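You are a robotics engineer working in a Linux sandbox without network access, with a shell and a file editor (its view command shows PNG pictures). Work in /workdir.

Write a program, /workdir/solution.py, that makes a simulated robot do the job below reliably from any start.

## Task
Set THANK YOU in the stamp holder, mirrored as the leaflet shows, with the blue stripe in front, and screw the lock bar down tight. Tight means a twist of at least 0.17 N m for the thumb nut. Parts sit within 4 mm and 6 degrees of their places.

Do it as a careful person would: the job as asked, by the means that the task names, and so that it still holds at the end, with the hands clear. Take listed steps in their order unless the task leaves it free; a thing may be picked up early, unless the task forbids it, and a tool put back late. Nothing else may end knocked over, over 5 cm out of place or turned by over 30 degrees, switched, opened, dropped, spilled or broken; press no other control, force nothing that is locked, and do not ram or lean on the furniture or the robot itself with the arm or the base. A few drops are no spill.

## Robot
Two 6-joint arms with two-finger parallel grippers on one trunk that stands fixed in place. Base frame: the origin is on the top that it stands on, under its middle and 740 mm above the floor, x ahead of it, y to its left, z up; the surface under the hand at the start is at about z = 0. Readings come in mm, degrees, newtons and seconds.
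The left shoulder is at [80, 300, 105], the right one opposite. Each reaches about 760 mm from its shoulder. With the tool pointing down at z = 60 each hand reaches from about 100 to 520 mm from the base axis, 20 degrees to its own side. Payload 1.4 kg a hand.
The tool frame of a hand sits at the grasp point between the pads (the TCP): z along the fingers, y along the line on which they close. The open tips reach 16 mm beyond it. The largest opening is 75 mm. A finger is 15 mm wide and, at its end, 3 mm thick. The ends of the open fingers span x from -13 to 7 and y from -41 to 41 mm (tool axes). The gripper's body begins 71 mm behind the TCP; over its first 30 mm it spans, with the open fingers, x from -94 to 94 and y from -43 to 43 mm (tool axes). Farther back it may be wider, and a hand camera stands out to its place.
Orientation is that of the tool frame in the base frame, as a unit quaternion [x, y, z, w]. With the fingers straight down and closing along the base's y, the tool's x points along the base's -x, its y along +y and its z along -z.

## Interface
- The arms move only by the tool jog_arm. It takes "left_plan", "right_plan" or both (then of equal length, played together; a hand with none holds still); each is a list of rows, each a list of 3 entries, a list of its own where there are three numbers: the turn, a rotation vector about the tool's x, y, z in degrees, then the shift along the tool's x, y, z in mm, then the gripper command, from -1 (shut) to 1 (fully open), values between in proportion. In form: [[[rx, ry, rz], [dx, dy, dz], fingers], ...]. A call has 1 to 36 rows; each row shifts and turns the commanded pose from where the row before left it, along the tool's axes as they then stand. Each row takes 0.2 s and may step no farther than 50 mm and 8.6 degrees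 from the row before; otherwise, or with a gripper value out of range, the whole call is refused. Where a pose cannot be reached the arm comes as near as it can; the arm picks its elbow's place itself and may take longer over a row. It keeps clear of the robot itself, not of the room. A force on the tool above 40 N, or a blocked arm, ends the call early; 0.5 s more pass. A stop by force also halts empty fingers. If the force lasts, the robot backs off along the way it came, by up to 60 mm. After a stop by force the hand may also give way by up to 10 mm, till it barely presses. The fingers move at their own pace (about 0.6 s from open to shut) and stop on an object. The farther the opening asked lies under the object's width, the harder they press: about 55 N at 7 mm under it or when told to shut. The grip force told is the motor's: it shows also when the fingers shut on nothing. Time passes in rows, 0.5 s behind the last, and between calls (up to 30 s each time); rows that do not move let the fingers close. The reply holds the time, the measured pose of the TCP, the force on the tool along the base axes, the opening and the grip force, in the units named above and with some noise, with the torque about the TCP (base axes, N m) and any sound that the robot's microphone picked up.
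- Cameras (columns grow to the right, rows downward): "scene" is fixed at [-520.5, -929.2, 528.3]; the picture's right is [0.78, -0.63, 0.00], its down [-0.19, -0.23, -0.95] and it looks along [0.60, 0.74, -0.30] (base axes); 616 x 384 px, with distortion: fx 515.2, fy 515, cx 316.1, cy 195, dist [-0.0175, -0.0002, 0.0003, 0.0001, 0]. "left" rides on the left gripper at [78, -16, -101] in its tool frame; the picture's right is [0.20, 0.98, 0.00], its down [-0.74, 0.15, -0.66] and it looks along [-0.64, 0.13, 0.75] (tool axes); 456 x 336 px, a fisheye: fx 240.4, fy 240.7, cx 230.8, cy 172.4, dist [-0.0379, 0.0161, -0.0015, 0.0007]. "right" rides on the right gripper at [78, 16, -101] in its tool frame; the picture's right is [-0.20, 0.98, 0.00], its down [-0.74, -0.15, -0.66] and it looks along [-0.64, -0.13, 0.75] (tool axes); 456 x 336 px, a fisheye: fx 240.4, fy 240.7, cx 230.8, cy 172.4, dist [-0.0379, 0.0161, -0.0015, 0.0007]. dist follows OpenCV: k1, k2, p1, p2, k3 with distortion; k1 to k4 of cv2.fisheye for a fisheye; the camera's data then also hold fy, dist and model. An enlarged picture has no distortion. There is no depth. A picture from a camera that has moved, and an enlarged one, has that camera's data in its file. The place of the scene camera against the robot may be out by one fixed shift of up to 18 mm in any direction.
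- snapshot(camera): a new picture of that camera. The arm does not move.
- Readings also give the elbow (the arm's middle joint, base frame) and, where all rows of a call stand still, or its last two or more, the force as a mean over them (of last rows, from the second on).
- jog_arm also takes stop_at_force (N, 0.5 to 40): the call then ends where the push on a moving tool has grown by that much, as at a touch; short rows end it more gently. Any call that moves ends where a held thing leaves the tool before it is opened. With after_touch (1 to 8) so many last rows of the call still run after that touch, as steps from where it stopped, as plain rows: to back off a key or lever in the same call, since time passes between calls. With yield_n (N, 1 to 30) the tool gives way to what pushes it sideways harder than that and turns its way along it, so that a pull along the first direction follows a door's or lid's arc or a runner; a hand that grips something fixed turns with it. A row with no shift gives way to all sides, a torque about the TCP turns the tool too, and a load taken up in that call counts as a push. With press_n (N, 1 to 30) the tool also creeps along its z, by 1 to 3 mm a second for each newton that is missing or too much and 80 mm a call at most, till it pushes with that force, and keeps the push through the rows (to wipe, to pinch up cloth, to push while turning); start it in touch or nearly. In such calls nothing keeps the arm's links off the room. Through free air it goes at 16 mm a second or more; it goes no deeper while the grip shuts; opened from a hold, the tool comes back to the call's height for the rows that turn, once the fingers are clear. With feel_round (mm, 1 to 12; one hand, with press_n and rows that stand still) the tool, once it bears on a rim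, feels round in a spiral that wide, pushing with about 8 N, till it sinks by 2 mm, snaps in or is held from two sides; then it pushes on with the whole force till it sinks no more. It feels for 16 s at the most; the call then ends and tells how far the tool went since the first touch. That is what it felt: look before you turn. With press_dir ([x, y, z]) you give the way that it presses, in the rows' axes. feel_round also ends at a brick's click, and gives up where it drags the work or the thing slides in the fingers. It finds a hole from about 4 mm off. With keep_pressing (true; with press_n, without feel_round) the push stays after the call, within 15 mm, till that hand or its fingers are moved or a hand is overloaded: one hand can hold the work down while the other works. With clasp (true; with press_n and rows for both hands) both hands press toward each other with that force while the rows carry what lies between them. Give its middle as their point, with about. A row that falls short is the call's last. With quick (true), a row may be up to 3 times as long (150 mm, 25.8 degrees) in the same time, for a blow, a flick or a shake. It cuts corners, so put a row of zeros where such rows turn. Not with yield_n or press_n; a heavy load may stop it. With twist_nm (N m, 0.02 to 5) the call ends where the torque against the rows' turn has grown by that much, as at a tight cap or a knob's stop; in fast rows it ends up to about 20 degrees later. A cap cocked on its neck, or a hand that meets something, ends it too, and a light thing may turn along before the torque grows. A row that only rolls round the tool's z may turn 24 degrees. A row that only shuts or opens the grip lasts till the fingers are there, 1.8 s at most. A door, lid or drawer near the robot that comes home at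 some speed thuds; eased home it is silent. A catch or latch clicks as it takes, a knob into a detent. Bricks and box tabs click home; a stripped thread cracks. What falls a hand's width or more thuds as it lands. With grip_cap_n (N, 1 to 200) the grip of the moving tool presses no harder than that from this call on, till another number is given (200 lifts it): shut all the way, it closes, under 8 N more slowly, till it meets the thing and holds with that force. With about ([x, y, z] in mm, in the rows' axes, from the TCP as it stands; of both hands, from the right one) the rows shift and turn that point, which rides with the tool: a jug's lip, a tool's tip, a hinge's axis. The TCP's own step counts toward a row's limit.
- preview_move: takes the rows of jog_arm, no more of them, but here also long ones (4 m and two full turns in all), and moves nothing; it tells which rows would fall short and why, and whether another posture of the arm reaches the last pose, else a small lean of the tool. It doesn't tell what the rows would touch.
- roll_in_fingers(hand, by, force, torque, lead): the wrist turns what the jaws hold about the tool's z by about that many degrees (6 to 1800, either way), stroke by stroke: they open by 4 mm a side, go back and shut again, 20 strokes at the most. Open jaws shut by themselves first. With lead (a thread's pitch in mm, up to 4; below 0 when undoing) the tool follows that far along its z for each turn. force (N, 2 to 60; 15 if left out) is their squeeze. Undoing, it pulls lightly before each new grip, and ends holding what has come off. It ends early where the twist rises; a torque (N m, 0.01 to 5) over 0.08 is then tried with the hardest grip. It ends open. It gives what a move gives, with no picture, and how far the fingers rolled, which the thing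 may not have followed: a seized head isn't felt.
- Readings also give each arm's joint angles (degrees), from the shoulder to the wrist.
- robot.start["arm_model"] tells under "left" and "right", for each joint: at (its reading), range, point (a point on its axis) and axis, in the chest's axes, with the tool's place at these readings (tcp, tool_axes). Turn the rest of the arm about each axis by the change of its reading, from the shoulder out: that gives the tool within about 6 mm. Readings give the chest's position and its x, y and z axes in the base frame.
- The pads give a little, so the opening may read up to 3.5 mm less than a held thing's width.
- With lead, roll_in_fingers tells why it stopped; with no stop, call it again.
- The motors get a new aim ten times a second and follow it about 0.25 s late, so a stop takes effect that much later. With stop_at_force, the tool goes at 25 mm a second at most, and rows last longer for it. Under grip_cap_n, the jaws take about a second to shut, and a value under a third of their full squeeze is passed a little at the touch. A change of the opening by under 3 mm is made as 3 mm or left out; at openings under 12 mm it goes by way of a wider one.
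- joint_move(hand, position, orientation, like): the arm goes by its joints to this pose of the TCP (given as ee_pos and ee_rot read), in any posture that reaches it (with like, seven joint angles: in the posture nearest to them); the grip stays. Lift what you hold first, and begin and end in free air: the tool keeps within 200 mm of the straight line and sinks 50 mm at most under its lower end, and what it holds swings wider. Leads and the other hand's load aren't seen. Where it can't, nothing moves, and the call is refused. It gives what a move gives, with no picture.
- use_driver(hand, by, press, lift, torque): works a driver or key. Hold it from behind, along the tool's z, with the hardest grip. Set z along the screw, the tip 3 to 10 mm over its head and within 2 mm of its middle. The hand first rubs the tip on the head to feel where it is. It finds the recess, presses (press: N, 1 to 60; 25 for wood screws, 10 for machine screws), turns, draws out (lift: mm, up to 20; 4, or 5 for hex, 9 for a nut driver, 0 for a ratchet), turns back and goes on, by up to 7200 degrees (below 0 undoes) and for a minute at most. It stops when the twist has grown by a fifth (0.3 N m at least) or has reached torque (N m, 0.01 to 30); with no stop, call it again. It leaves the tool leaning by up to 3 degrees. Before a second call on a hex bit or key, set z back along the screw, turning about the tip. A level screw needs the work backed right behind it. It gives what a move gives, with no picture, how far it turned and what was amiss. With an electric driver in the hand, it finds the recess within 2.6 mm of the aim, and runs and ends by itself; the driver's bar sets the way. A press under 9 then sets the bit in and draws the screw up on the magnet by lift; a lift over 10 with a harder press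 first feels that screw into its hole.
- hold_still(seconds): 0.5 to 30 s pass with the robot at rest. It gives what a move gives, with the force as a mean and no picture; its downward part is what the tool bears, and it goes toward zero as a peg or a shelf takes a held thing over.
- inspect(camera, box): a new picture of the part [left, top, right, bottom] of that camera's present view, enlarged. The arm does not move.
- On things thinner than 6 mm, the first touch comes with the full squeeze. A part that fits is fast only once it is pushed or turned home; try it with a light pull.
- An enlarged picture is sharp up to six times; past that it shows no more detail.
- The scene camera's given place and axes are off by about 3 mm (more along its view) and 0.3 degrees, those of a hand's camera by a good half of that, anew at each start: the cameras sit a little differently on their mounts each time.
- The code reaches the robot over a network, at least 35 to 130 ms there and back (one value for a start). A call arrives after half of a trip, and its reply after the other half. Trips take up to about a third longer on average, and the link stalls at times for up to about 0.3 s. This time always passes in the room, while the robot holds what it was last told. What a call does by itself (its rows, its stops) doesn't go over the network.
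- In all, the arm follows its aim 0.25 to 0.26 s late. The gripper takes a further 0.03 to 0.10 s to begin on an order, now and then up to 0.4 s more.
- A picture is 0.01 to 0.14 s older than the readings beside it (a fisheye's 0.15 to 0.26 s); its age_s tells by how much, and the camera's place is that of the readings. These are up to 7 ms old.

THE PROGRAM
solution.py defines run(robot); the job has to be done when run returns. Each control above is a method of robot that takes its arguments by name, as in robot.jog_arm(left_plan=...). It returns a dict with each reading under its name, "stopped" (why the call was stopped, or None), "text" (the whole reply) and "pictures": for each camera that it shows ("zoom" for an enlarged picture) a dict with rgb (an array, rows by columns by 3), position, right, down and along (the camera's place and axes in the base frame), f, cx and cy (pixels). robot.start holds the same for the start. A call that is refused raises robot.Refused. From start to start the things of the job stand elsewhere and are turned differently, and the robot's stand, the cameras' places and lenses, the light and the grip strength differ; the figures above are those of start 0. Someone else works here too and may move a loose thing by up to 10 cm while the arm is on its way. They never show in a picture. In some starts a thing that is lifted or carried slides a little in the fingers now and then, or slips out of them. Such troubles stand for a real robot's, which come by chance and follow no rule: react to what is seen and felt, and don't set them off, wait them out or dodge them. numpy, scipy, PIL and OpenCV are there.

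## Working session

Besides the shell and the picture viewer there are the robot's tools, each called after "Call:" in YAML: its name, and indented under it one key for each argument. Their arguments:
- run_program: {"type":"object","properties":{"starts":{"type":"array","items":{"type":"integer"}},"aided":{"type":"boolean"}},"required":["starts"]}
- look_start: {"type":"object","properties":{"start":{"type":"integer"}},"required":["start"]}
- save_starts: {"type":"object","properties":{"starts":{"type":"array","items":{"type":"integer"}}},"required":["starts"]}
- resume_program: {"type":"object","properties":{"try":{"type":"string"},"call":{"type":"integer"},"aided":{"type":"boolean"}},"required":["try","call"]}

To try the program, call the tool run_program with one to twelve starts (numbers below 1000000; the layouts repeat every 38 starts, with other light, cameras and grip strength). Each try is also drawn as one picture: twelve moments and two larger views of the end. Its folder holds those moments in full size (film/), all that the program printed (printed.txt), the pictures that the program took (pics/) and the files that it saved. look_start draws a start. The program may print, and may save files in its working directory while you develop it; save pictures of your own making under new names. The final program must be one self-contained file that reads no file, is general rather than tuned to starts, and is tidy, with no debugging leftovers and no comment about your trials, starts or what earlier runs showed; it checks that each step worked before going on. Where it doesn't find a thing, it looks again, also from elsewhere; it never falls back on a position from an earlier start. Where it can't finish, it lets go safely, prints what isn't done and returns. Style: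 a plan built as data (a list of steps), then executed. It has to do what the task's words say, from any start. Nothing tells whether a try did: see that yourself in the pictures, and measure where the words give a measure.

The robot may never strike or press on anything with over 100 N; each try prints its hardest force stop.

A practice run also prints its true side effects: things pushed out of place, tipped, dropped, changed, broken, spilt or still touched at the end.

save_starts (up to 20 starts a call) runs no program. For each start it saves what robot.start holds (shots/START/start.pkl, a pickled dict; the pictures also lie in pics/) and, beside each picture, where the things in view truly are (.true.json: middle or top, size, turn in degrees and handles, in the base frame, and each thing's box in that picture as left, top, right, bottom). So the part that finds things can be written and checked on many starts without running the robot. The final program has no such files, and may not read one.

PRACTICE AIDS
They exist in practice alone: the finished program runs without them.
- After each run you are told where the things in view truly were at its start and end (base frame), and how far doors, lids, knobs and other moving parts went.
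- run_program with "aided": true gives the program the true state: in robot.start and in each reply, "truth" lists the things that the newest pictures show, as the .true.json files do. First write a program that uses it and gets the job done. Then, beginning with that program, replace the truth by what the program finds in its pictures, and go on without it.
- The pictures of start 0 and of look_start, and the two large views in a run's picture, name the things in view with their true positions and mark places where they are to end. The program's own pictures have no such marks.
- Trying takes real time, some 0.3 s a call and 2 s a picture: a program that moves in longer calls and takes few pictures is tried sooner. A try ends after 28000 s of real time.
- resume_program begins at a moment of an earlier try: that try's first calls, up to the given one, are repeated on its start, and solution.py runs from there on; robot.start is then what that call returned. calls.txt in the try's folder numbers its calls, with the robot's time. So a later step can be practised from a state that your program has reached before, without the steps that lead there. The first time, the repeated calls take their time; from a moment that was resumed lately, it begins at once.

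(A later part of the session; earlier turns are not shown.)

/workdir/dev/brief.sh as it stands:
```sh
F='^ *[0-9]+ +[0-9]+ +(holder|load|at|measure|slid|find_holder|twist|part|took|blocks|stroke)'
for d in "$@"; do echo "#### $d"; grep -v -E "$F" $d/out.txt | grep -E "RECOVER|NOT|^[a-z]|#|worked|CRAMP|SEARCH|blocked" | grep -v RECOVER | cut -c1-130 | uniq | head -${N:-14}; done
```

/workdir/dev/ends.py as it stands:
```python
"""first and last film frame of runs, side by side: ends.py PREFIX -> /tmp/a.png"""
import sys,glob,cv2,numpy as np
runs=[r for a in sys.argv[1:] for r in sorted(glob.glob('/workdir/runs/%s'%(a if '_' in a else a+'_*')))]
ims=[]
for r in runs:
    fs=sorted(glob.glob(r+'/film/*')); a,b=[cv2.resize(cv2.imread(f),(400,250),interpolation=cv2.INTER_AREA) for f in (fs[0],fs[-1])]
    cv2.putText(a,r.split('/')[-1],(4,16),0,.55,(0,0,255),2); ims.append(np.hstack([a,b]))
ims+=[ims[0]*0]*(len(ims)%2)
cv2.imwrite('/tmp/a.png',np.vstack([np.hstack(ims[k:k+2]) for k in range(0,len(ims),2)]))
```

View /tmp/a.png

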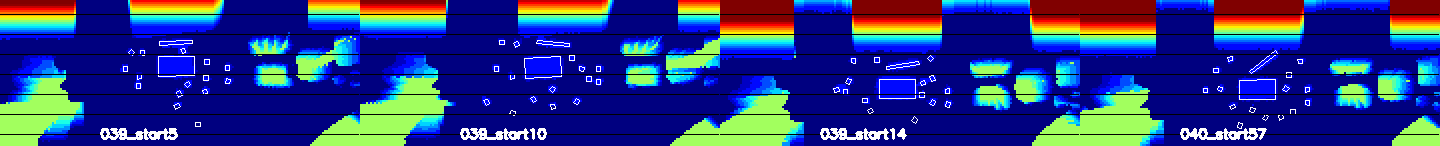

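Call:
run_program:
  starts: [27,29,32,33,35,36,37,61,66,68,69,72]
  aided: true

```text
start 27: the program ran to its end; ended at 1751 s after 899 calls; force stops 0; side effects: none; picture: runs/042_start27/film.png
truly, at the start (base frame, mm): stamp holder middle [318.0, -30.0, 21.0], turned -87.0 degrees; letter t block middle [323.0, 101.0, 17.0], turned 135.0 degrees; letter h block middle [279.0, 253.0, 17.0], turned -122.0 degrees; letter a block middle [137.0, -191.0, 17.0], turned -178.0 degrees; letter n block middle [410.0, 86.0, 17.0], turned -132.0 degrees; letter k block middle [485.0, 100.0, 17.0], turned -83.0 degrees; heart block middle [182.0, -116.0, 17.0], turned -168.0 degrees; letter y block middle [253.0, -219.0, 17.0], turned -8.0 degrees; letter o block middle [204.0, -69.0, 17.0], turned -112.0 degrees; heart block middle [476.0, -23.0, 17.0], turned -63.0 degrees; lock bar middle [425.0, -72.0, 6.0], turned -91.0 degrees; thumb nut middle [373.0, 190.0, 7.0], turned -40.0 degrees; thumb nut middle [410.0, -252.0, 7.0], turned 108.0 degrees; letter e block middle [325.0, -295.0, 17.0], turned -87.0 degrees; letter v block middle [325.0, 215.0, 17.0], turned -89.0 degrees; lantern post middle [435.0, -433.0, 80.0], turned 90.0 degrees
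truly, at the end (base frame, mm): stamp holder middle [318.0, -30.0, 21.0], turned -88.0 degrees; letter t block middle [345.0, -70.0, 29.0], turned -87.0 degrees; letter h block middle [344.0, -50.0, 29.0], turned 93.0 degrees; letter a block middle [343.0, -30.0, 29.0], turned -88.0 degrees; letter n block middle [342.0, -10.0, 29.0], turned 93.0 degrees; letter k block middle [341.0, 11.0, 29.0], turned -87.0 degrees; heart block middle [301.0, -72.0, 29.0], turned -88.0 degrees; letter y block middle [301.0, -52.0, 29.0], turned -88.0 degrees; letter o block middle [300.0, -32.0, 29.0], turned -87.0 degrees; letter u block middle [299.0, -12.0, 29.0], turned -87.0 degrees; heart block middle [298.0, 8.0, 29.0], turned -87.0 degrees; lock bar middle [321.0, -30.0, 24.0], turned -88.0 degrees; thumb nut middle [324.0, -100.0, 36.0], turned -142.0 degrees; thumb nut middle [318.0, 40.0, 36.0], turned 26.0 degrees; pink mailer middle [112.0, 640.0, 2.0], turned -90.0 degrees; pink mailer left outer wall middle [112.0, 765.0, 2.0], turned to -0.0 degrees (shut 90.0, open 0.0)
truly, parts that move: pink mailer left outer wall turns from 90 (shut) to 0 (open) degrees: -0 at the start, -0 to -0 on the way, -0 at the end; pink mailer front wall turns from 90 (shut) to 0 (open) degrees: 0 at the start, 0 to 0 on the way, 0 at the end; pink mailer right back ear turns from 90 (shut) to 0 (open) degrees: 0 at the start, 0 to 0 on the way, 0 at the end; pink mailer back wall turns from 90 (shut) to 0 (open) degrees: -0 at the start, -0 to -0 on the way, -0 at the end; pink mailer right outer wall turns from 90 (shut) to 0 (open) degrees: -0 at the start, -0 to -0 on the way, -0 at the end; pink mailer right lid wing turns from 90 (shut) to 0 (open) degrees: 0 at the start, 0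 to 0 on the way, 0 at the end; pink mailer right inner wall turns from 90 (shut) to 0 (open) degrees: 0 at the start, 0 to 0 on the way, 0 at the end
THANK YOU is set and the lock bar is tight.

start 29: the program ran to its end; ended at 1857 s after 925 calls; force stops 0; side effects: none; picture: runs/042_start29/film.png
truly, at the start (base frame, mm): stamp holder middle [345.0, 4.0, 21.0], turned -85.0 degrees; letter t block middle [254.0, 1.0, 17.0], turned -117.0 degrees; letter h block middle [378.0, 252.0, 17.0], turned 105.0 degrees; letter a block middle [221.0, -175.0, 17.0], turned 153.0 degrees; letter n block middle [228.0, 208.0, 17.0], turned 17.0 degrees; letter k block middle [347.0, 208.0, 17.0], turned -160.0 degrees; heart block middle [254.0, 294.0, 17.0], turned 159.0 degrees; letter y block middle [127.0, -9.0, 17.0], turned 76.0 degrees; letter o block middle [271.0, -318.0, 17.0], turned 30.0 degrees; letter u block middle [331.0, 136.0, 17.0], turned -70.0 degrees; heart block middle [199.0, 82.0, 17.0], turned -72.0 degrees; lock bar middle [446.0, 65.0, 6.0], turned 77.0 degrees; thumb nut middle [427.0, -250.0, 7.0], turned -144.0 degrees; thumb nut middle [118.0, -103.0, 7.0], turned 30.0 degrees; lantern post middle [435.0, -383.0, 80.0], turned 90.0 degrees; letter v block middle [325.0, 265.0, 17.0], turned -89.0 degrees
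truly, at the end (base frame, mm): stamp holder middle [345.0, 4.0, 21.0], turned -85.0 degrees; letter t block middle [374.0, -34.0, 29.0], turned -85.0 degrees; letter h block middle [372.0, -14.0, 29.0], turned 95.0 degrees; letter a block middle [370.0, 6.0, 29.0], turned -85.0 degrees; letter n block middle [368.0, 25.0, 29.0], turned -85.0 degrees; letter k block middle [367.0, 45.0, 29.0], turned -85.0 degrees; heart block middle [323.0, 43.0, 29.0], turned -84.0 degrees; letter y block middle [328.0, -18.0, 29.0], turned -85.0 degrees; letter o block middle [327.0, 2.0, 29.0], turned 95.0 degrees; letter u block middle [325.0, 23.0, 29.0], turned -84.0 degrees; heart block middle [330.0, -38.0, 29.0], turned -85.0 degrees; lock bar middle [348.0, 4.0, 24.0], turned -85.0 degrees; thumb nut middle [342.0, 74.0, 36.0], turned 38.0 degrees; thumb nut middle [354.0, -65.0, 36.0], turned -48.0 degrees; pink mailer middle [112.0, 690.0, 2.0], turned -90.0 degrees; pink mailer back wall middle [203.0, 690.0, 2.0], turned to -0.0 degrees (shut 90.0, open 0.0)
truly, parts that move: pink mailer front wall turns from 90 (shut) to 0 (open) degrees: 0 at the start, 0 to 0 on the way, 0 at the end; pink mailer right outer wall turns from 90 (shut) to 0 (open) degrees: -0 at the start, -0 to -0 on the way, -0 at the end; pink mailer right wall top turns from 90 (shut) to 0 (open) degrees: 0 at the start, 0 to 0 on the way, 0 at the end; pink mailer right back ear turns from 90 (shut) to 0 (open) degrees: 0 at the start, 0 to 0 on the way, 0 at the end; pink mailer right lid wing turns from 90 (shut) to 0 (open) degrees: 0 at the start, 0 to 0 on the way, 0 at the end; pink mailer back wall turns from 90 (shut) to 0 (open) degrees: -0 at the start, -0 to -0 on the way, -0 at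 the end; pink mailer right inner wall turns from 90 (shut) to 0 (open) degrees: 0 at the start, 0 to 0 on the way, 0 at the end
THANK YOU is set and the lock bar is tight.

start 32: the program ran to its end; ended at 2022 s after 1026 calls; force stops 0; side effects: none; picture: runs/042_start32/film.png
truly, at the start (base frame, mm): stamp holder middle [323.0, -5.0, 21.0], turned -93.0 degrees; letter t block middle [408.0, -63.0, 17.0], turned 26.0 degrees; letter h block middle [330.0, 303.0, 17.0], turned 179.0 degrees; letter a block middle [188.0, -86.0, 17.0], turned -142.0 degrees; letter n block middle [200.0, 212.0, 17.0], turned -61.0 degrees; letter k block middle [275.0, 301.0, 17.0], turned 117.0 degrees; heart block middle [396.0, 188.0, 17.0], turned 138.0 degrees; letter y block middle [266.0, 150.0, 17.0], turned 54.0 degrees; letter o block middle [156.0, -184.0, 17.0], turned 157.0 degrees; letter u block middle [172.0, 103.0, 17.0], turned -92.0 degrees; heart block middle [194.0, 273.0, 17.0], turned 142.0 degrees; lock bar middle [472.0, 4.0, 6.0], turned -104.0 degrees; thumb nut middle [215.0, -20.0, 7.0], turned -89.0 degrees; thumb nut middle [163.0, 16.0, 7.0], turned 173.0 degrees; lantern post middle [435.0, -383.0, 80.0], turned 90.0 degrees; letter v block middle [325.0, 265.0, 17.0], turned -89.0 degrees
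truly, at the end (base frame, mm): stamp holder middle [322.0, -5.0, 21.0], turned -93.0 degrees; letter t block middle [345.0, -47.0, 29.0], turned -93.0 degrees; letter h block middle [346.0, -27.0, 29.0], turned 87.0 degrees; letter a block middle [347.0, -7.0, 29.0], turned -93.0 degrees; letter n block middle [348.0, 13.0, 29.0], turned 87.0 degrees; letter k block middle [349.0, 33.0, 29.0], turned -93.0 degrees; heart block middle [306.0, 35.0, 29.0], turned -93.0 degrees; letter y block middle [303.0, -25.0, 29.0], turned -93.0 degrees; letter o block middle [304.0, -5.0, 29.0], turned -93.0 degrees; letter u block middle [305.0, 15.0, 29.0], turned -93.0 degrees; heart block middle [302.0, -45.0, 29.0], turned -93.0 degrees; lock bar middle [325.0, -6.0, 24.0], turned 87.0 degrees; thumb nut middle [322.0, -76.0, 36.0], turned -171.0 degrees; thumb nut middle [329.0, 64.0, 36.0], turned 62.0 degrees; pink mailer middle [112.0, 690.0, 2.0], turned -90.0 degrees; pink mailer back wall middle [203.0, 690.0, 2.0], turned to -0.0 degrees (shut 90.0, open 0.0)
truly, parts that move: pink mailer back wall turns from 90 (shut) to 0 (open) degrees: -0 at the start, -0 to -0 on the way, -0 at the end; pink mailer right back ear turns from 90 (shut) to 0 (open) degrees: 0 at the start, 0 to 0 on the way, 0 at the end; pink mailer right wall top turns from 90 (shut) to 0 (open) degrees: 0 at the start, 0 to 0 on the way, 0 at the end; pink mailer right lid wing turns from 90 (shut) to 0 (open) degrees: 0 at the start, 0 to 0 on the way, 0 at the end; pink mailer right inner wall turns from 90 (shut) to 0 (open) degrees: 0 at the start, 0 to 0 on the way, 0 at the end
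THANK YOU is set and the lock bar is tight.

start 33: the program ran to its end; ended at 1692 s after 914 calls; force stops 0; side effects: none; picture: runs/042_start33/film.png
truly, at the start (base frame, mm): stamp holder middle [335.0, 39.0, 21.0], turned -82.0 degrees; letter t block middle [195.0, 44.0, 17.0], turned -152.0 degrees; letter h block middle [222.0, 222.0, 17.0], turned 118.0 degrees; letter a block middle [151.0, -176.0, 17.0], turned 82.0 degrees; letter n block middle [191.0, -28.0, 17.0], turned -153.0 degrees; letter k block middle [327.0, 176.0, 17.0], turned -44.0 degrees; heart block middle [444.0, 152.0, 17.0], turned 55.0 degrees; letter y block middle [329.0, -102.0, 17.0], turned 38.0 degrees; letter o block middle [441.0, -257.0, 17.0], turned -128.0 degrees; letter u block middle [230.0, -184.0, 17.0], turned 89.0 degrees; heart block middle [192.0, -76.0, 17.0], turned -174.0 degrees; lock bar middle [442.0, -2.0, 6.0], turned -84.0 degrees; thumb nut middle [389.0, -159.0, 7.0], turned 176.0 degrees; thumb nut middle [144.0, 7.0, 7.0], turned -66.0 degrees; lantern post middle [435.0, -383.0, 80.0], turned 90.0 degrees; letter v block middle [325.0, 265.0, 17.0], turned -89.0 degrees
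truly, at the end (base frame, mm): stamp holder middle [335.0, 39.0, 21.0], turned -82.0 degrees; letter t block middle [366.0, 2.0, 29.0], turned -82.0 degrees; letter h block middle [363.0, 22.0, 29.0], turned 98.0 degrees; letter a block middle [360.0, 41.0, 29.0], turned -82.0 degrees; letter n block middle [357.0, 61.0, 29.0], turned 98.0 degrees; letter k block middle [355.0, 81.0, 29.0], turned -82.0 degrees; heart block middle [312.0, 75.0, 29.0], turned -82.0 degrees; letter y block middle [320.0, 16.0, 29.0], turned -82.0 degrees; letter o block middle [318.0, 36.0, 29.0], turned -82.0 degrees; letter u block middle [314.0, 55.0, 29.0], turned -82.0 degrees; heart block middle [323.0, -4.0, 29.0], turned -82.0 degrees; lock bar middle [338.0, 39.0, 24.0], turned -82.0 degrees; thumb nut middle [329.0, 109.0, 36.0], turned -68.0 degrees; thumb nut middle [348.0, -30.0, 36.0], turned -143.0 degrees; pink mailer middle [112.0, 690.0, 2.0], turned -90.0 degrees; pink mailer back wall middle [203.0, 690.0, 2.0], turned to -0.0 degrees (shut 90.0, open 0.0)
truly, parts that move: pink mailer lid turns from 90 (shut) to 0 (open) degrees: -0 at the start, -0 to -0 on the way, -0 at the end; pink mailer right lid wing turns from 90 (shut) to 0 (open) degrees: 0 at the start, 0 to 0 on the way, 0 at the end; pink mailer right back ear turns from 90 (shut) to 0 (open) degrees: 0 at the start, 0 to 0 on the way, 0 at the end; pink mailer right outer wall turns from 90 (shut) to 0 (open) degrees: -0 at the start, -0 to -0 on the way, -0 at the end; pink mailer back wall turns from 90 (shut) to 0 (open) degrees: -0 at the start, -0 to -0 on the way, -0 at the end
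THANK YOU is set and the lock bar is tight.

start 35: the program ran to its end; ended at 1551 s after 812 calls; force stops 0; side effects: none; picture: runs/042_start35/film.png
truly, at the start (base frame, mm): stamp holder middle [334.0, 32.0, 21.0], turned -112.0 degrees; letter t block middle [306.0, -119.0, 17.0], turned -153.0 degrees; letter h block middle [396.0, 235.0, 17.0], turned -87.0 degrees; letter a block middle [446.0, -104.0, 17.0], turned -125.0 degrees; letter n block middle [333.0, 193.0, 17.0], turned 152.0 degrees; letter k block middle [255.0, 359.0, 17.0], turned 133.0 degrees; heart block middle [230.0, 226.0, 17.0], turned 127.0 degrees; letter y block middle [202.0, -49.0, 17.0], turned -168.0 degrees; letter o block middle [506.0, -164.0, 17.0], turned 30.0 degrees; letter u block middle [148.0, 132.0, 17.0], turned 56.0 degrees; heart block middle [448.0, 314.0, 17.0], turned -23.0 degrees; lock bar middle [453.0, 120.0, 6.0], turned -81.0 degrees; thumb nut middle [158.0, 44.0, 7.0], turned 60.0 degrees; thumb nut middle [114.0, -12.0, 7.0], turned -135.0 degrees; letter v block middle [325.0, 315.0, 17.0], turned -89.0 degrees; letter e block middle [325.0, -195.0, 17.0], turned -87.0 degrees
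truly, at the end (base frame, mm): stamp holder middle [333.0, 32.0, 21.0], turned -112.0 degrees; letter t block middle [342.0, -15.0, 29.0], turned -112.0 degrees; letter h block middle [349.0, 4.0, 29.0], turned 68.0 degrees; letter a block middle [356.0, 22.0, 29.0], turned -112.0 degrees; letter n block middle [364.0, 41.0, 29.0], turned 68.0 degrees; letter k block middle [371.0, 60.0, 29.0], turned -112.0 degrees; heart block middle [331.0, 76.0, 29.0], turned -112.0 degrees; letter y block middle [308.0, 20.0, 29.0], turned -112.0 degrees; letter o block middle [317.0, 39.0, 29.0], turned 68.0 degrees; letter u block middle [323.0, 57.0, 29.0], turned -112.0 degrees; heart block middle [301.0, 1.0, 29.0], turned -112.0 degrees; lock bar middle [337.0, 32.0, 24.0], turned -111.0 degrees; thumb nut middle [362.0, 96.0, 36.0], turned -66.0 degrees; thumb nut middle [311.0, -34.0, 36.0], turned 13.0 degrees; pink mailer middle [112.0, 740.0, 2.0], turned -90.0 degrees; pink mailer right outer wall middle [112.0, 615.0, 2.0], turned to -0.0 degrees (shut 90.0, open 0.0)
truly, parts that move: pink mailer right outer wall turns from 90 (shut) to 0 (open) degrees: -0 at the start, -0 to -0 on the way, -0 at the end; pink mailer right back ear turns from 90 (shut) to 0 (open) degrees: 0 at the start, 0 to 0 on the way, 0 at the end; pink mailer right inner wall turns from 90 (shut) to 0 (open) degrees: 0 at the start, 0 to 0 on the way, 0 at the end; pink mailer right wall top turns from 90 (shut) to 0 (open) degrees: 0 at the start, 0 to 0 on the way, 0 at the end; pink mailer right lid wing turns from 90 (shut) to 0 (open) degrees: 0 at the start, 0 to 0 on the way, 0 at the end
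THANK YOU is set and the lock bar is tight.

start 36: the program ran to its end; ended at 1844 s after 1011 calls; force stops 0; side effects: none; picture: runs/042_start36/film.png
truly, at the start (base frame, mm): stamp holder middle [351.0, -18.0, 21.0], turned -90.0 degrees; letter h block middle [221.0, 65.0, 17.0], turned -160.0 degrees; letter a block middle [298.0, 188.0, 17.0], turned 80.0 degrees; letter n block middle [318.0, 118.0, 17.0], turned -167.0 degrees; letter k block middle [269.0, 88.0, 17.0], turned 160.0 degrees; heart block middle [497.0, 128.0, 17.0], turned -164.0 degrees; letter y block middle [448.0, -156.0, 17.0], turned 4.0 degrees; letter o block middle [393.0, 115.0, 17.0], turned -37.0 degrees; letter u block middle [236.0, 163.0, 17.0], turned -143.0 degrees; heart block middle [163.0, 240.0, 17.0], turned -105.0 degrees; lock bar middle [459.0, 62.0, 6.0], turned 89.0 degrees; thumb nut middle [260.0, -56.0, 7.0], turned -66.0 degrees; lantern post middle [435.0, -383.0, 80.0], turned 90.0 degrees; letter v block middle [325.0, 265.0, 17.0], turned -89.0 degrees; letter e block middle [325.0, -245.0, 17.0], turned -87.0 degrees; lantern post middle [435.0, -431.0, 80.0], turned 90.0 degrees
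truly, at the end (base frame, mm): stamp holder middle [352.0, -18.0, 21.0], turned -90.0 degrees; letter t block middle [377.0, -58.0, 29.0], turned -90.0 degrees; letter h block middle [377.0, -38.0, 29.0], turned 90.0 degrees; letter a block middle [377.0, -18.0, 29.0], turned -90.0 degrees; letter n block middle [377.0, 3.0, 29.0], turned 90.0 degrees; letter k block middle [377.0, 23.0, 29.0], turned -90.0 degrees; heart block middle [333.0, -58.0, 29.0], turned -90.0 degrees; letter y block middle [333.0, -38.0, 29.0], turned -90.0 degrees; letter o block middle [334.0, -18.0, 29.0], turned -90.0 degrees; letter u block middle [334.0, 2.0, 29.0], turned -90.0 degrees; heart block middle [333.0, 22.0, 29.0], turned -90.0 degrees; lock bar middle [355.0, -18.0, 24.0], turned 90.0 degrees; thumb nut middle [355.0, -88.0, 36.0], turned -149.0 degrees; thumb nut middle [355.0, 52.0, 36.0], turned -151.0 degrees; pink mailer middle [112.0, 690.0, 2.0], turned -90.0 degrees; pink mailer back wall middle [203.0, 690.0, 2.0], turned to -0.0 degrees (shut 90.0, open 0.0)
truly, parts that move: pink mailer right back ear turns from 90 (shut) to 0 (open) degrees: 0 at the start, 0 to 0 on the way, 0 at the end; pink mailer lid turns from 90 (shut) to 0 (open) degrees: -0 at the start, -0 to -0 on the way, -0 at the end; pink mailer right lid wing turns from 90 (shut) to 0 (open) degrees: 0 at the start, 0 to 0 on the way, 0 at the end; pink mailer right wall top turns from 90 (shut) to 0 (open) degrees: 0 at the start, 0 to 0 on the way, 0 at the end; pink mailer back wall turns from 90 (shut) to 0 (open) degrees: -0 at the start, -0 to -0 on the way, -0 at the end
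THANK YOU is set and the lock bar is tight.

start 37: the program ran to its end; ended at 1617 s after 849 calls; force stops 0; side effects: none; picture: runs/042_start37/film.png
truly, at the start (base frame, mm): stamp holder middle [336.0, 10.0, 21.0], turned -90.0 degrees; letter t block middle [400.0, -204.0, 17.0], turned 26.0 degrees; letter h block middle [241.0, 304.0, 17.0], turned -48.0 degrees; letter a block middle [167.0, -134.0, 17.0], turned -180.0 degrees; letter n block middle [403.0, 255.0, 17.0], turned -78.0 degrees; letter k block middle [188.0, 140.0, 17.0], turned -110.0 degrees; heart block middle [231.0, 29.0, 17.0], turned 5.0 degrees; letter y block middle [212.0, -35.0, 17.0], turned -11.0 degrees; letter o block middle [297.0, 138.0, 17.0], turned -147.0 degrees; letter u block middle [484.0, 149.0, 17.0], turned 64.0 degrees; heart block middle [286.0, -123.0, 17.0], turned 143.0 degrees; lock bar middle [451.0, -3.0, 6.0], turned -101.0 degrees; thumb nut middle [458.0, -122.0, 7.0], turned -173.0 degrees; thumb nut middle [185.0, 50.0, 7.0], turned 139.0 degrees; lantern post middle [435.0, -383.0, 80.0], turned 90.0 degrees; letter v block middle [325.0, 265.0, 17.0], turned -89.0 degrees
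truly, at the end (base frame, mm): stamp holder middle [337.0, 10.0, 21.0], turned -90.0 degrees; letter t block middle [361.0, -31.0, 29.0], turned -90.0 degrees; letter h block middle [361.0, -11.0, 29.0], turned -90.0 degrees; letter a block middle [361.0, 9.0, 29.0], turned -90.0 degrees; letter n block middle [362.0, 29.0, 29.0], turned 90.0 degrees; letter k block middle [362.0, 50.0, 29.0], turned -90.0 degrees; heart block middle [318.0, -30.0, 29.0], turned -90.0 degrees; letter y block middle [318.0, -10.0, 29.0], turned -90.0 degrees; letter o block middle [318.0, 10.0, 29.0], turned 90.0 degrees; letter u block middle [319.0, 30.0, 29.0], turned -90.0 degrees; heart block middle [319.0, 50.0, 29.0], turned -90.0 degrees; lock bar middle [340.0, 10.0, 24.0], turned -90.0 degrees; thumb nut middle [341.0, 80.0, 36.0], turned -46.0 degrees; thumb nut middle [340.0, -60.0, 36.0], turned 59.0 degrees; pink mailer middle [112.0, 690.0, 2.0], turned -90.0 degrees; pink mailer front wall middle [22.0, 690.0, 2.0], turned to 0.0 degrees (shut 90.0, open 0.0)
truly, parts that move: pink mailer front wall turns from 90 (shut) to 0 (open) degrees: 0 at the start, 0 to 0 on the way, 0 at the end; pink mailer right back ear turns from 90 (shut) to 0 (open) degrees: 0 at the start, 0 to 0 on the way, 0 at the end; pink mailer right outer wall turns from 90 (shut) to 0 (open) degrees: -0 at the start, -0 to -0 on the way, -0 at the end; pink mailer right lid wing turns from 90 (shut) to 0 (open) degrees: 0 at the start, 0 to 0 on the way, 0 at the end; pink mailer right inner wall turns from 90 (shut) to 0 (open) degrees: 0 at the start, 0 to 0 on the way, 0 at the end
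THANK YOU is set and the lock bar is tight.

start 61: the program ran to its end; ended at 1728 s after 883 calls; force stops 0; side effects: none; picture: runs/042_start61/film.png
truly, at the start (base frame, mm): stamp holder middle [236.0, -54.0, 21.0], turned -90.0 degrees; letter t block middle [94.0, 42.0, 17.0], turned 87.0 degrees; letter h block middle [159.0, 139.0, 17.0], turned 33.0 degrees; letter a block middle [320.0, -353.0, 17.0], turned 122.0 degrees; letter n block middle [121.0, -99.0, 17.0], turned -57.0 degrees; letter k block middle [229.0, 123.0, 17.0], turned -61.0 degrees; heart block middle [169.0, 76.0, 17.0], turned 36.0 degrees; letter y block middle [385.0, -247.0, 17.0], turned -85.0 degrees; letter u block middle [148.0, 2.0, 17.0], turned -150.0 degrees; heart block middle [308.0, -182.0, 17.0], turned -57.0 degrees; lock bar middle [368.0, -42.0, 6.0], turned -104.0 degrees; thumb nut middle [75.0, -152.0, 7.0], turned -17.0 degrees; thumb nut middle [322.0, -235.0, 7.0], turned 133.0 degrees; lantern post middle [335.0, -433.0, 80.0], turned 90.0 degrees; letter e block middle [225.0, -295.0, 17.0], turned -87.0 degrees; lantern post middle [335.0, -481.0, 80.0], turned 90.0 degrees
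truly, at the end (base frame, mm): stamp holder middle [236.0, -54.0, 21.0], turned -91.0 degrees; letter t block middle [260.0, -95.0, 29.0], turned -91.0 degrees; letter h block middle [261.0, -75.0, 29.0], turned -91.0 degrees; letter a block middle [261.0, -54.0, 29.0], turned -91.0 degrees; letter n block middle [261.0, -34.0, 29.0], turned -91.0 degrees; letter k block middle [261.0, -14.0, 29.0], turned -91.0 degrees; heart block middle [217.0, -94.0, 29.0], turned -90.0 degrees; letter y block middle [218.0, -74.0, 29.0], turned -90.0 degrees; letter o block middle [218.0, -54.0, 29.0], turned -90.0 degrees; letter u block middle [218.0, -34.0, 29.0], turned -90.0 degrees; heart block middle [218.0, -14.0, 29.0], turned -90.0 degrees; lock bar middle [240.0, -54.0, 24.0], turned -91.0 degrees; thumb nut middle [238.0, -124.0, 36.0], turned -7.0 degrees; thumb nut middle [241.0, 16.0, 36.0], turned -65.0 degrees; doily panel middle [185.0, -575.0, 59.0], turned 0.0 degrees; pink mailer back wall middle [103.0, 640.0, 2.0], turned to -0.0 degrees (shut 90.0, open 0.0)
truly, parts that move: pink mailer back wall turns from 90 (shut) to 0 (open) degrees: -0 at the start, -0 to -0 on the way, -0 at the end; pink mailer left back ear turns from 90 (shut) to 0 (open) degrees: 0 at the start, 0 to 0 on the way, 0 at the end; pink mailer right lid wing turns from 90 (shut) to 0 (open) degrees: 0 at the start, 0 to 0 on the way, 0 at the end; pink mailer lid turns from 90 (shut) to 0 (open) degrees: -0 at the start, -0 to -0 on the way, -0 at the end
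THANK YOU is set and the lock bar is tight.

start 66: the program ran to its end; ended at 1806 s after 939 calls; force stops 0; side effects: none; picture: runs/042_start66/film.png
truly, at the start (base frame, mm): stamp holder middle [321.0, 482.0, 21.0], turned 85.0 degrees; letter t block middle [218.0, 424.0, 17.0], turned 149.0 degrees; letter h block middle [385.0, 669.0, 17.0], turned 44.0 degrees; letter a block middle [223.0, 118.0, 17.0], turned 91.0 degrees; letter n block middle [217.0, 701.0, 17.0], turned -7.0 degrees; letter k block middle [188.0, 655.0, 17.0], turned 73.0 degrees; heart block middle [46.0, 678.0, 17.0], turned -106.0 degrees; letter y block middle [259.0, 342.0, 17.0], turned -92.0 degrees; letter o block middle [231.0, 476.0, 17.0], turned 143.0 degrees; letter u block middle [296.0, 625.0, 17.0], turned 16.0 degrees; heart block middle [63.0, 620.0, 17.0], turned -37.0 degrees; lock bar middle [426.0, 445.0, 6.0], turned -96.0 degrees; thumb nut middle [192.0, 368.0, 7.0], turned 49.0 degrees; thumb nut middle [328.0, 302.0, 7.0], turned 8.0 degrees; letter v block middle [275.0, 715.0, 17.0], turned -89.0 degrees; lantern post middle [385.0, -77.0, 80.0], turned -90.0 degrees
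truly, at the end (base frame, mm): stamp holder middle [322.0, 481.0, 21.0], turned -86.0 degrees; letter t block middle [350.0, 442.0, 29.0], turned -86.0 degrees; letter h block middle [349.0, 462.0, 29.0], turned 94.0 degrees; letter a block middle [347.0, 482.0, 29.0], turned -86.0 degrees; letter n block middle [346.0, 502.0, 29.0], turned 94.0 degrees; letter k block middle [345.0, 522.0, 29.0], turned -86.0 degrees; heart block middle [301.0, 519.0, 29.0], turned -86.0 degrees; letter y block middle [306.0, 459.0, 29.0], turned -86.0 degrees; letter o block middle [304.0, 479.0, 29.0], turned -86.0 degrees; letter u block middle [303.0, 499.0, 29.0], turned -86.0 degrees; heart block middle [307.0, 439.0, 29.0], turned -86.0 degrees; lock bar middle [326.0, 482.0, 24.0], turned -86.0 degrees; thumb nut middle [321.0, 551.0, 36.0], turned -88.0 degrees; thumb nut middle [331.0, 412.0, 36.0], turned -88.0 degrees; letter v block middle [275.0, 715.0, 17.0], turned -89.0 degrees; pink mailer right inner wall middle [62.0, 946.0, 2.0], turned to 0.0 degrees (shut 90.0, open 0.0)
truly, parts that move: pink mailer right inner wall turns from 90 (shut) to 0 (open) degrees: 0 at the start, 0 to 0 on the way, 0 at the end
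THANK YOU is set and the lock bar is tight.

start 68: the program ran to its end; ended at 2328 s after 1153 calls; force stops 0; side effects: none; picture: runs/042_start68/film.png
truly, at the start (base frame, mm): stamp holder middle [363.0, 23.0, 21.0], turned 85.0 degrees; letter t block middle [267.0, -8.0, 17.0], turned 103.0 degrees; letter h block middle [219.0, -59.0, 17.0], turned 112.0 degrees; letter a block middle [433.0, -298.0, 17.0], turned -93.0 degrees; letter n block middle [237.0, 206.0, 17.0], turned 65.0 degrees; letter k block middle [216.0, -186.0, 17.0], turned 178.0 degrees; heart block middle [154.0, 262.0, 17.0], turned 160.0 degrees; letter y block middle [166.0, -33.0, 17.0], turned -25.0 degrees; letter o block middle [371.0, -277.0, 17.0], turned -178.0 degrees; letter u block middle [137.0, 49.0, 17.0], turned 74.0 degrees; heart block middle [462.0, -217.0, 17.0], turned 81.0 degrees; lock bar middle [455.0, -57.0, 6.0], turned -89.0 degrees; thumb nut middle [402.0, -186.0, 7.0], turned 8.0 degrees; thumb nut middle [281.0, -250.0, 7.0], turned -47.0 degrees; letter e block middle [325.0, -295.0, 17.0], turned -87.0 degrees; letter v block middle [325.0, 215.0, 17.0], turned -89.0 degrees
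truly, at the end (base frame, mm): stamp holder middle [356.0, 19.0, 21.0], turned -95.0 degrees; letter t block middle [377.0, -24.0, 29.0], turned -95.0 degrees; letter h block middle [379.0, -4.0, 29.0], turned 85.0 degrees; letter a block middle [381.0, 16.0, 29.0], turned -95.0 degrees; letter n block middle [383.0, 36.0, 29.0], turned -96.0 degrees; letter k block middle [385.0, 56.0, 29.0], turned -96.0 degrees; heart block middle [342.0, 61.0, 29.0], turned -95.0 degrees; letter y block middle [336.0, 0.0, 29.0], turned -95.0 degrees; letter o block middle [338.0, 20.0, 29.0], turned -96.0 degrees; letter u block middle [340.0, 40.0, 29.0], turned -95.0 degrees; heart block middle [334.0, -20.0, 29.0], turned -95.0 degrees; lock bar middle [359.0, 18.0, 24.0], turned -95.0 degrees; thumb nut middle [366.0, 88.0, 36.0], turned 113.0 degrees; thumb nut middle [353.0, -51.0, 36.0], turned -59.0 degrees; pink mailer middle [112.0, 640.0, 2.0], turned -90.0 degrees; pink mailer left outer wall middle [112.0, 765.0, 2.0], turned to -0.0 degrees (shut 90.0, open 0.0)
truly, parts that move: pink mailer left outer wall turns from 90 (shut) to 0 (open) degrees: -0 at the start, -0 to -0 on the way, -0 at the end; pink mailer right back ear turns from 90 (shut) to 0 (open) degrees: 0 at the start, 0 to 0 on the way, 0 at the end; pink mailer back wall turns from 90 (shut) to 0 (open) degrees: -0 at the start, -0 to -0 on the way, -0 at the end; pink mailer right lid wing turns from 90 (shut) to 0 (open) degrees: 0 at the start, 0 to 0 on the way, 0 at the end; pink mailer right inner wall turns from 90 (shut) to 0 (open) degrees: 0 at the start, 0 to 0 on the way, 0 at the end
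THANK YOU is set and the lock bar is tight.

start 69: the program ran to its end; ended at 1875 s after 964 calls; force stops 0; side effects: none; picture: runs/042_start69/film.png
truly, at the start (base frame, mm): stamp holder middle [331.0, 37.0, 21.0], turned -1.0 degrees; letter t block middle [133.0, -203.0, 17.0], turned 35.0 degrees; letter h block middle [313.0, 338.0, 17.0], turned -162.0 degrees; letter a block middle [157.0, 75.0, 17.0], turned -162.0 degrees; letter n block middle [325.0, 209.0, 17.0], turned 3.0 degrees; letter k block middle [378.0, 206.0, 17.0], turned 174.0 degrees; heart block middle [165.0, -58.0, 17.0], turned -146.0 degrees; letter y block middle [366.0, -100.0, 17.0], turned -82.0 degrees; letter o block middle [342.0, -193.0, 17.0], turned -175.0 degrees; letter u block middle [432.0, 232.0, 17.0], turned 112.0 degrees; heart block middle [219.0, -59.0, 17.0], turned 38.0 degrees; lock bar middle [478.0, 50.0, 6.0], turned -100.0 degrees; thumb nut middle [295.0, -59.0, 7.0], turned 68.0 degrees; thumb nut middle [445.0, -218.0, 7.0], turned -143.0 degrees; lantern post middle [435.0, -383.0, 80.0], turned 90.0 degrees; letter v block middle [325.0, 265.0, 17.0], turned -89.0 degrees
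truly, at the end (base frame, mm): stamp holder middle [330.0, 37.0, 21.0], turned -79.0 degrees; letter t block middle [363.0, 3.0, 29.0], turned -79.0 degrees; letter h block middle [359.0, 23.0, 29.0], turned 101.0 degrees; letter a block middle [355.0, 43.0, 29.0], turned -79.0 degrees; letter n block middle [351.0, 62.0, 29.0], turned -79.0 degrees; letter k block middle [347.0, 82.0, 29.0], turned -79.0 degrees; heart block middle [320.0, -5.0, 29.0], turned -79.0 degrees; letter y block middle [316.0, 15.0, 29.0], turned -79.0 degrees; letter o block middle [313.0, 35.0, 29.0], turned -79.0 degrees; letter u block middle [309.0, 54.0, 29.0], turned -79.0 degrees; heart block middle [305.0, 74.0, 29.0], turned -79.0 degrees; lock bar middle [334.0, 38.0, 24.0], turned 101.0 degrees; thumb nut middle [347.0, -31.0, 36.0], turned -2.0 degrees; thumb nut middle [320.0, 107.0, 36.0], turned 34.0 degrees; pink mailer middle [112.0, 690.0, 2.0], turned -90.0 degrees; pink mailer back wall middle [203.0, 690.0, 2.0], turned to -0.0 degrees (shut 90.0, open 0.0)
truly, parts that move: pink mailer right back ear turns from 90 (shut) to 0 (open) degrees: 0 at the start, 0 to 0 on the way, 0 at the end; pink mailer lid turns from 90 (shut) to 0 (open) degrees: -0 at the start, -0 to -0 on the way, -0 at the end; pink mailer right lid wing turns from 90 (shut) to 0 (open) degrees: 0 at the start, 0 to 0 on the way, 0 at the end; pink mailer right outer wall turns from 90 (shut) to 0 (open) degrees: -0 at the start, -0 to -0 on the way, -0 at the end; pink mailer back wall turns from 90 (shut) to 0 (open) degrees: -0 at the start, -0 to -0 on the way, -0 at the end
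THANK YOU is set and the lock bar is tight.

start 72: the program ran to its end; ended at 1730 s after 908 calls; force stops 0; side effects: none; picture: runs/042_start72/film.png
truly, at the start (base frame, mm): stamp holder middle [274.0, -11.0, 21.0], turned -164.0 degrees; letter t block middle [56.0, 176.0, 17.0], turned 14.0 degrees; letter h block middle [367.0, 292.0, 17.0], turned -40.0 degrees; letter a block middle [198.0, 107.0, 17.0], turned -103.0 degrees; letter n block middle [183.0, 159.0, 17.0], turned 180.0 degrees; letter k block middle [296.0, 206.0, 17.0], turned 15.0 degrees; heart block middle [1.0, 162.0, 17.0], turned -149.0 degrees; letter y block middle [312.0, 113.0, 17.0], turned -4.0 degrees; letter o block middle [387.0, -249.0, 17.0], turned -10.0 degrees; letter u block middle [337.0, 160.0, 17.0], turned -172.0 degrees; heart block middle [254.0, 260.0, 17.0], turned -137.0 degrees; lock bar middle [406.0, 79.0, 6.0], turned -89.0 degrees; thumb nut middle [151.0, 116.0, 7.0], turned -84.0 degrees; thumb nut middle [242.0, 128.0, 7.0], turned 92.0 degrees; lantern post middle [385.0, -333.0, 80.0], turned 90.0 degrees; letter e block middle [275.0, -195.0, 17.0], turned -87.0 degrees
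truly, at the end (base frame, mm): stamp holder middle [270.0, -14.0, 21.0], turned -101.0 degrees; letter t block middle [287.0, -59.0, 29.0], turned -101.0 degrees; letter h block middle [291.0, -40.0, 29.0], turned -101.0 degrees; letter a block middle [295.0, -20.0, 29.0], turned -101.0 degrees; letter n block middle [299.0, 0.0, 29.0], turned 79.0 degrees; letter k block middle [303.0, 21.0, 29.0], turned -101.0 degrees; heart block middle [245.0, -51.0, 29.0], turned -101.0 degrees; letter y block middle [249.0, -31.0, 29.0], turned -101.0 degrees; letter o block middle [252.0, -11.0, 29.0], turned 79.0 degrees; letter u block middle [256.0, 8.0, 29.0], turned -101.0 degrees; heart block middle [260.0, 28.0, 29.0], turned -101.0 degrees; lock bar middle [274.0, -15.0, 24.0], turned -101.0 degrees; thumb nut middle [260.0, -84.0, 36.0], turned 161.0 degrees; thumb nut middle [287.0, 54.0, 36.0], turned -14.0 degrees; pink mailer right back ear middle [151.0, 624.0, 2.0], turned to 0.0 degrees (shut 90.0, open 0.0); pink mailer right outer wall middle [62.0, 615.0, 2.0], turned to -0.0 degrees (shut 90.0, open 0.0)
truly, parts that move: pink mailer right back ear turns from 90 (shut) to 0 (open) degrees: 0 at the start, 0 to 0 on the way, 0 at the end; pink mailer right outer wall turns from 90 (shut) to 0 (open) degrees: -0 at the start, -0 to -0 on the way, -0 at the end; pink mailer right lid wing turns from 90 (shut) to 0 (open) degrees: 0 at the start, 0 to 0 on the way, 0 at the end; pink mailer back wall turns from 90 (shut) to 0 (open) degrees: -0 at the start, -0 to -0 on the way, -0 at the end
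THANK YOU is set and the lock bar is tight.
```

```bash
cd /workdir; N=8 sh dev/brief.sh runs/042_*; python dev/ends.py 042
```

```text
#### runs/042_start27
 207  300 NOT THERE H
 337  548 NOT THERE Y
 337  548 SEARCH Y [ 261.  -215.8]
 607 1022 NOT THERE nut
#### runs/042_start29
#### runs/042_start32
set N: the fingers did not get round it
   #341 jog_arm: stopped in row 11 (left hand): the held thing left the tool; the commanded pose is now the measured one
set Y: stopped in row 11 (left hand): the held thing left the tool; the commanded pose is now the measured one
 343  532 SEARCH Y [259.8 153.2]
 368  574 SEARCH Y [235.  25.]
#### runs/042_start33
#### runs/042_start35
set N: it is not there any more
 259  378 NOT THERE N
#### runs/042_start36
 478  764   blocked 0 2
 478  764   CRAMPED
set the left heart: the fingers did not get round it
#### runs/042_start37
#### runs/042_start61
#### runs/042_start66
#### runs/042_start68
turn the blue stripe to the front: the holder is not to be seen
 558  963 NOT THERE heart
 558  963 SEARCH heart [166.4 263. ]
set the left heart: the fingers did not get round it
 592 1022   blocked 30 31
put the right nut on: it does not go on
tighten the right nut: the fingers did not get round the nut
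#### runs/042_start69
 616 1052  worked 73.0 TRUE bar[1 0 24 y180 t0]
#### runs/042_start72
set T: it is out of reach
 154  197 SEARCH T [ 42.3 178.5]
 163  206   blocked 30 31
   #597 jog_arm: stopped in row 7 (left hand): the held thing left the tool; the commanded pose is now the measured one
put the left nut on: stopped in row 7 (left hand): the held thing left the tool; the commanded pose is now the measured one
 602  989 SEARCH nut [230.7 131.1]
```

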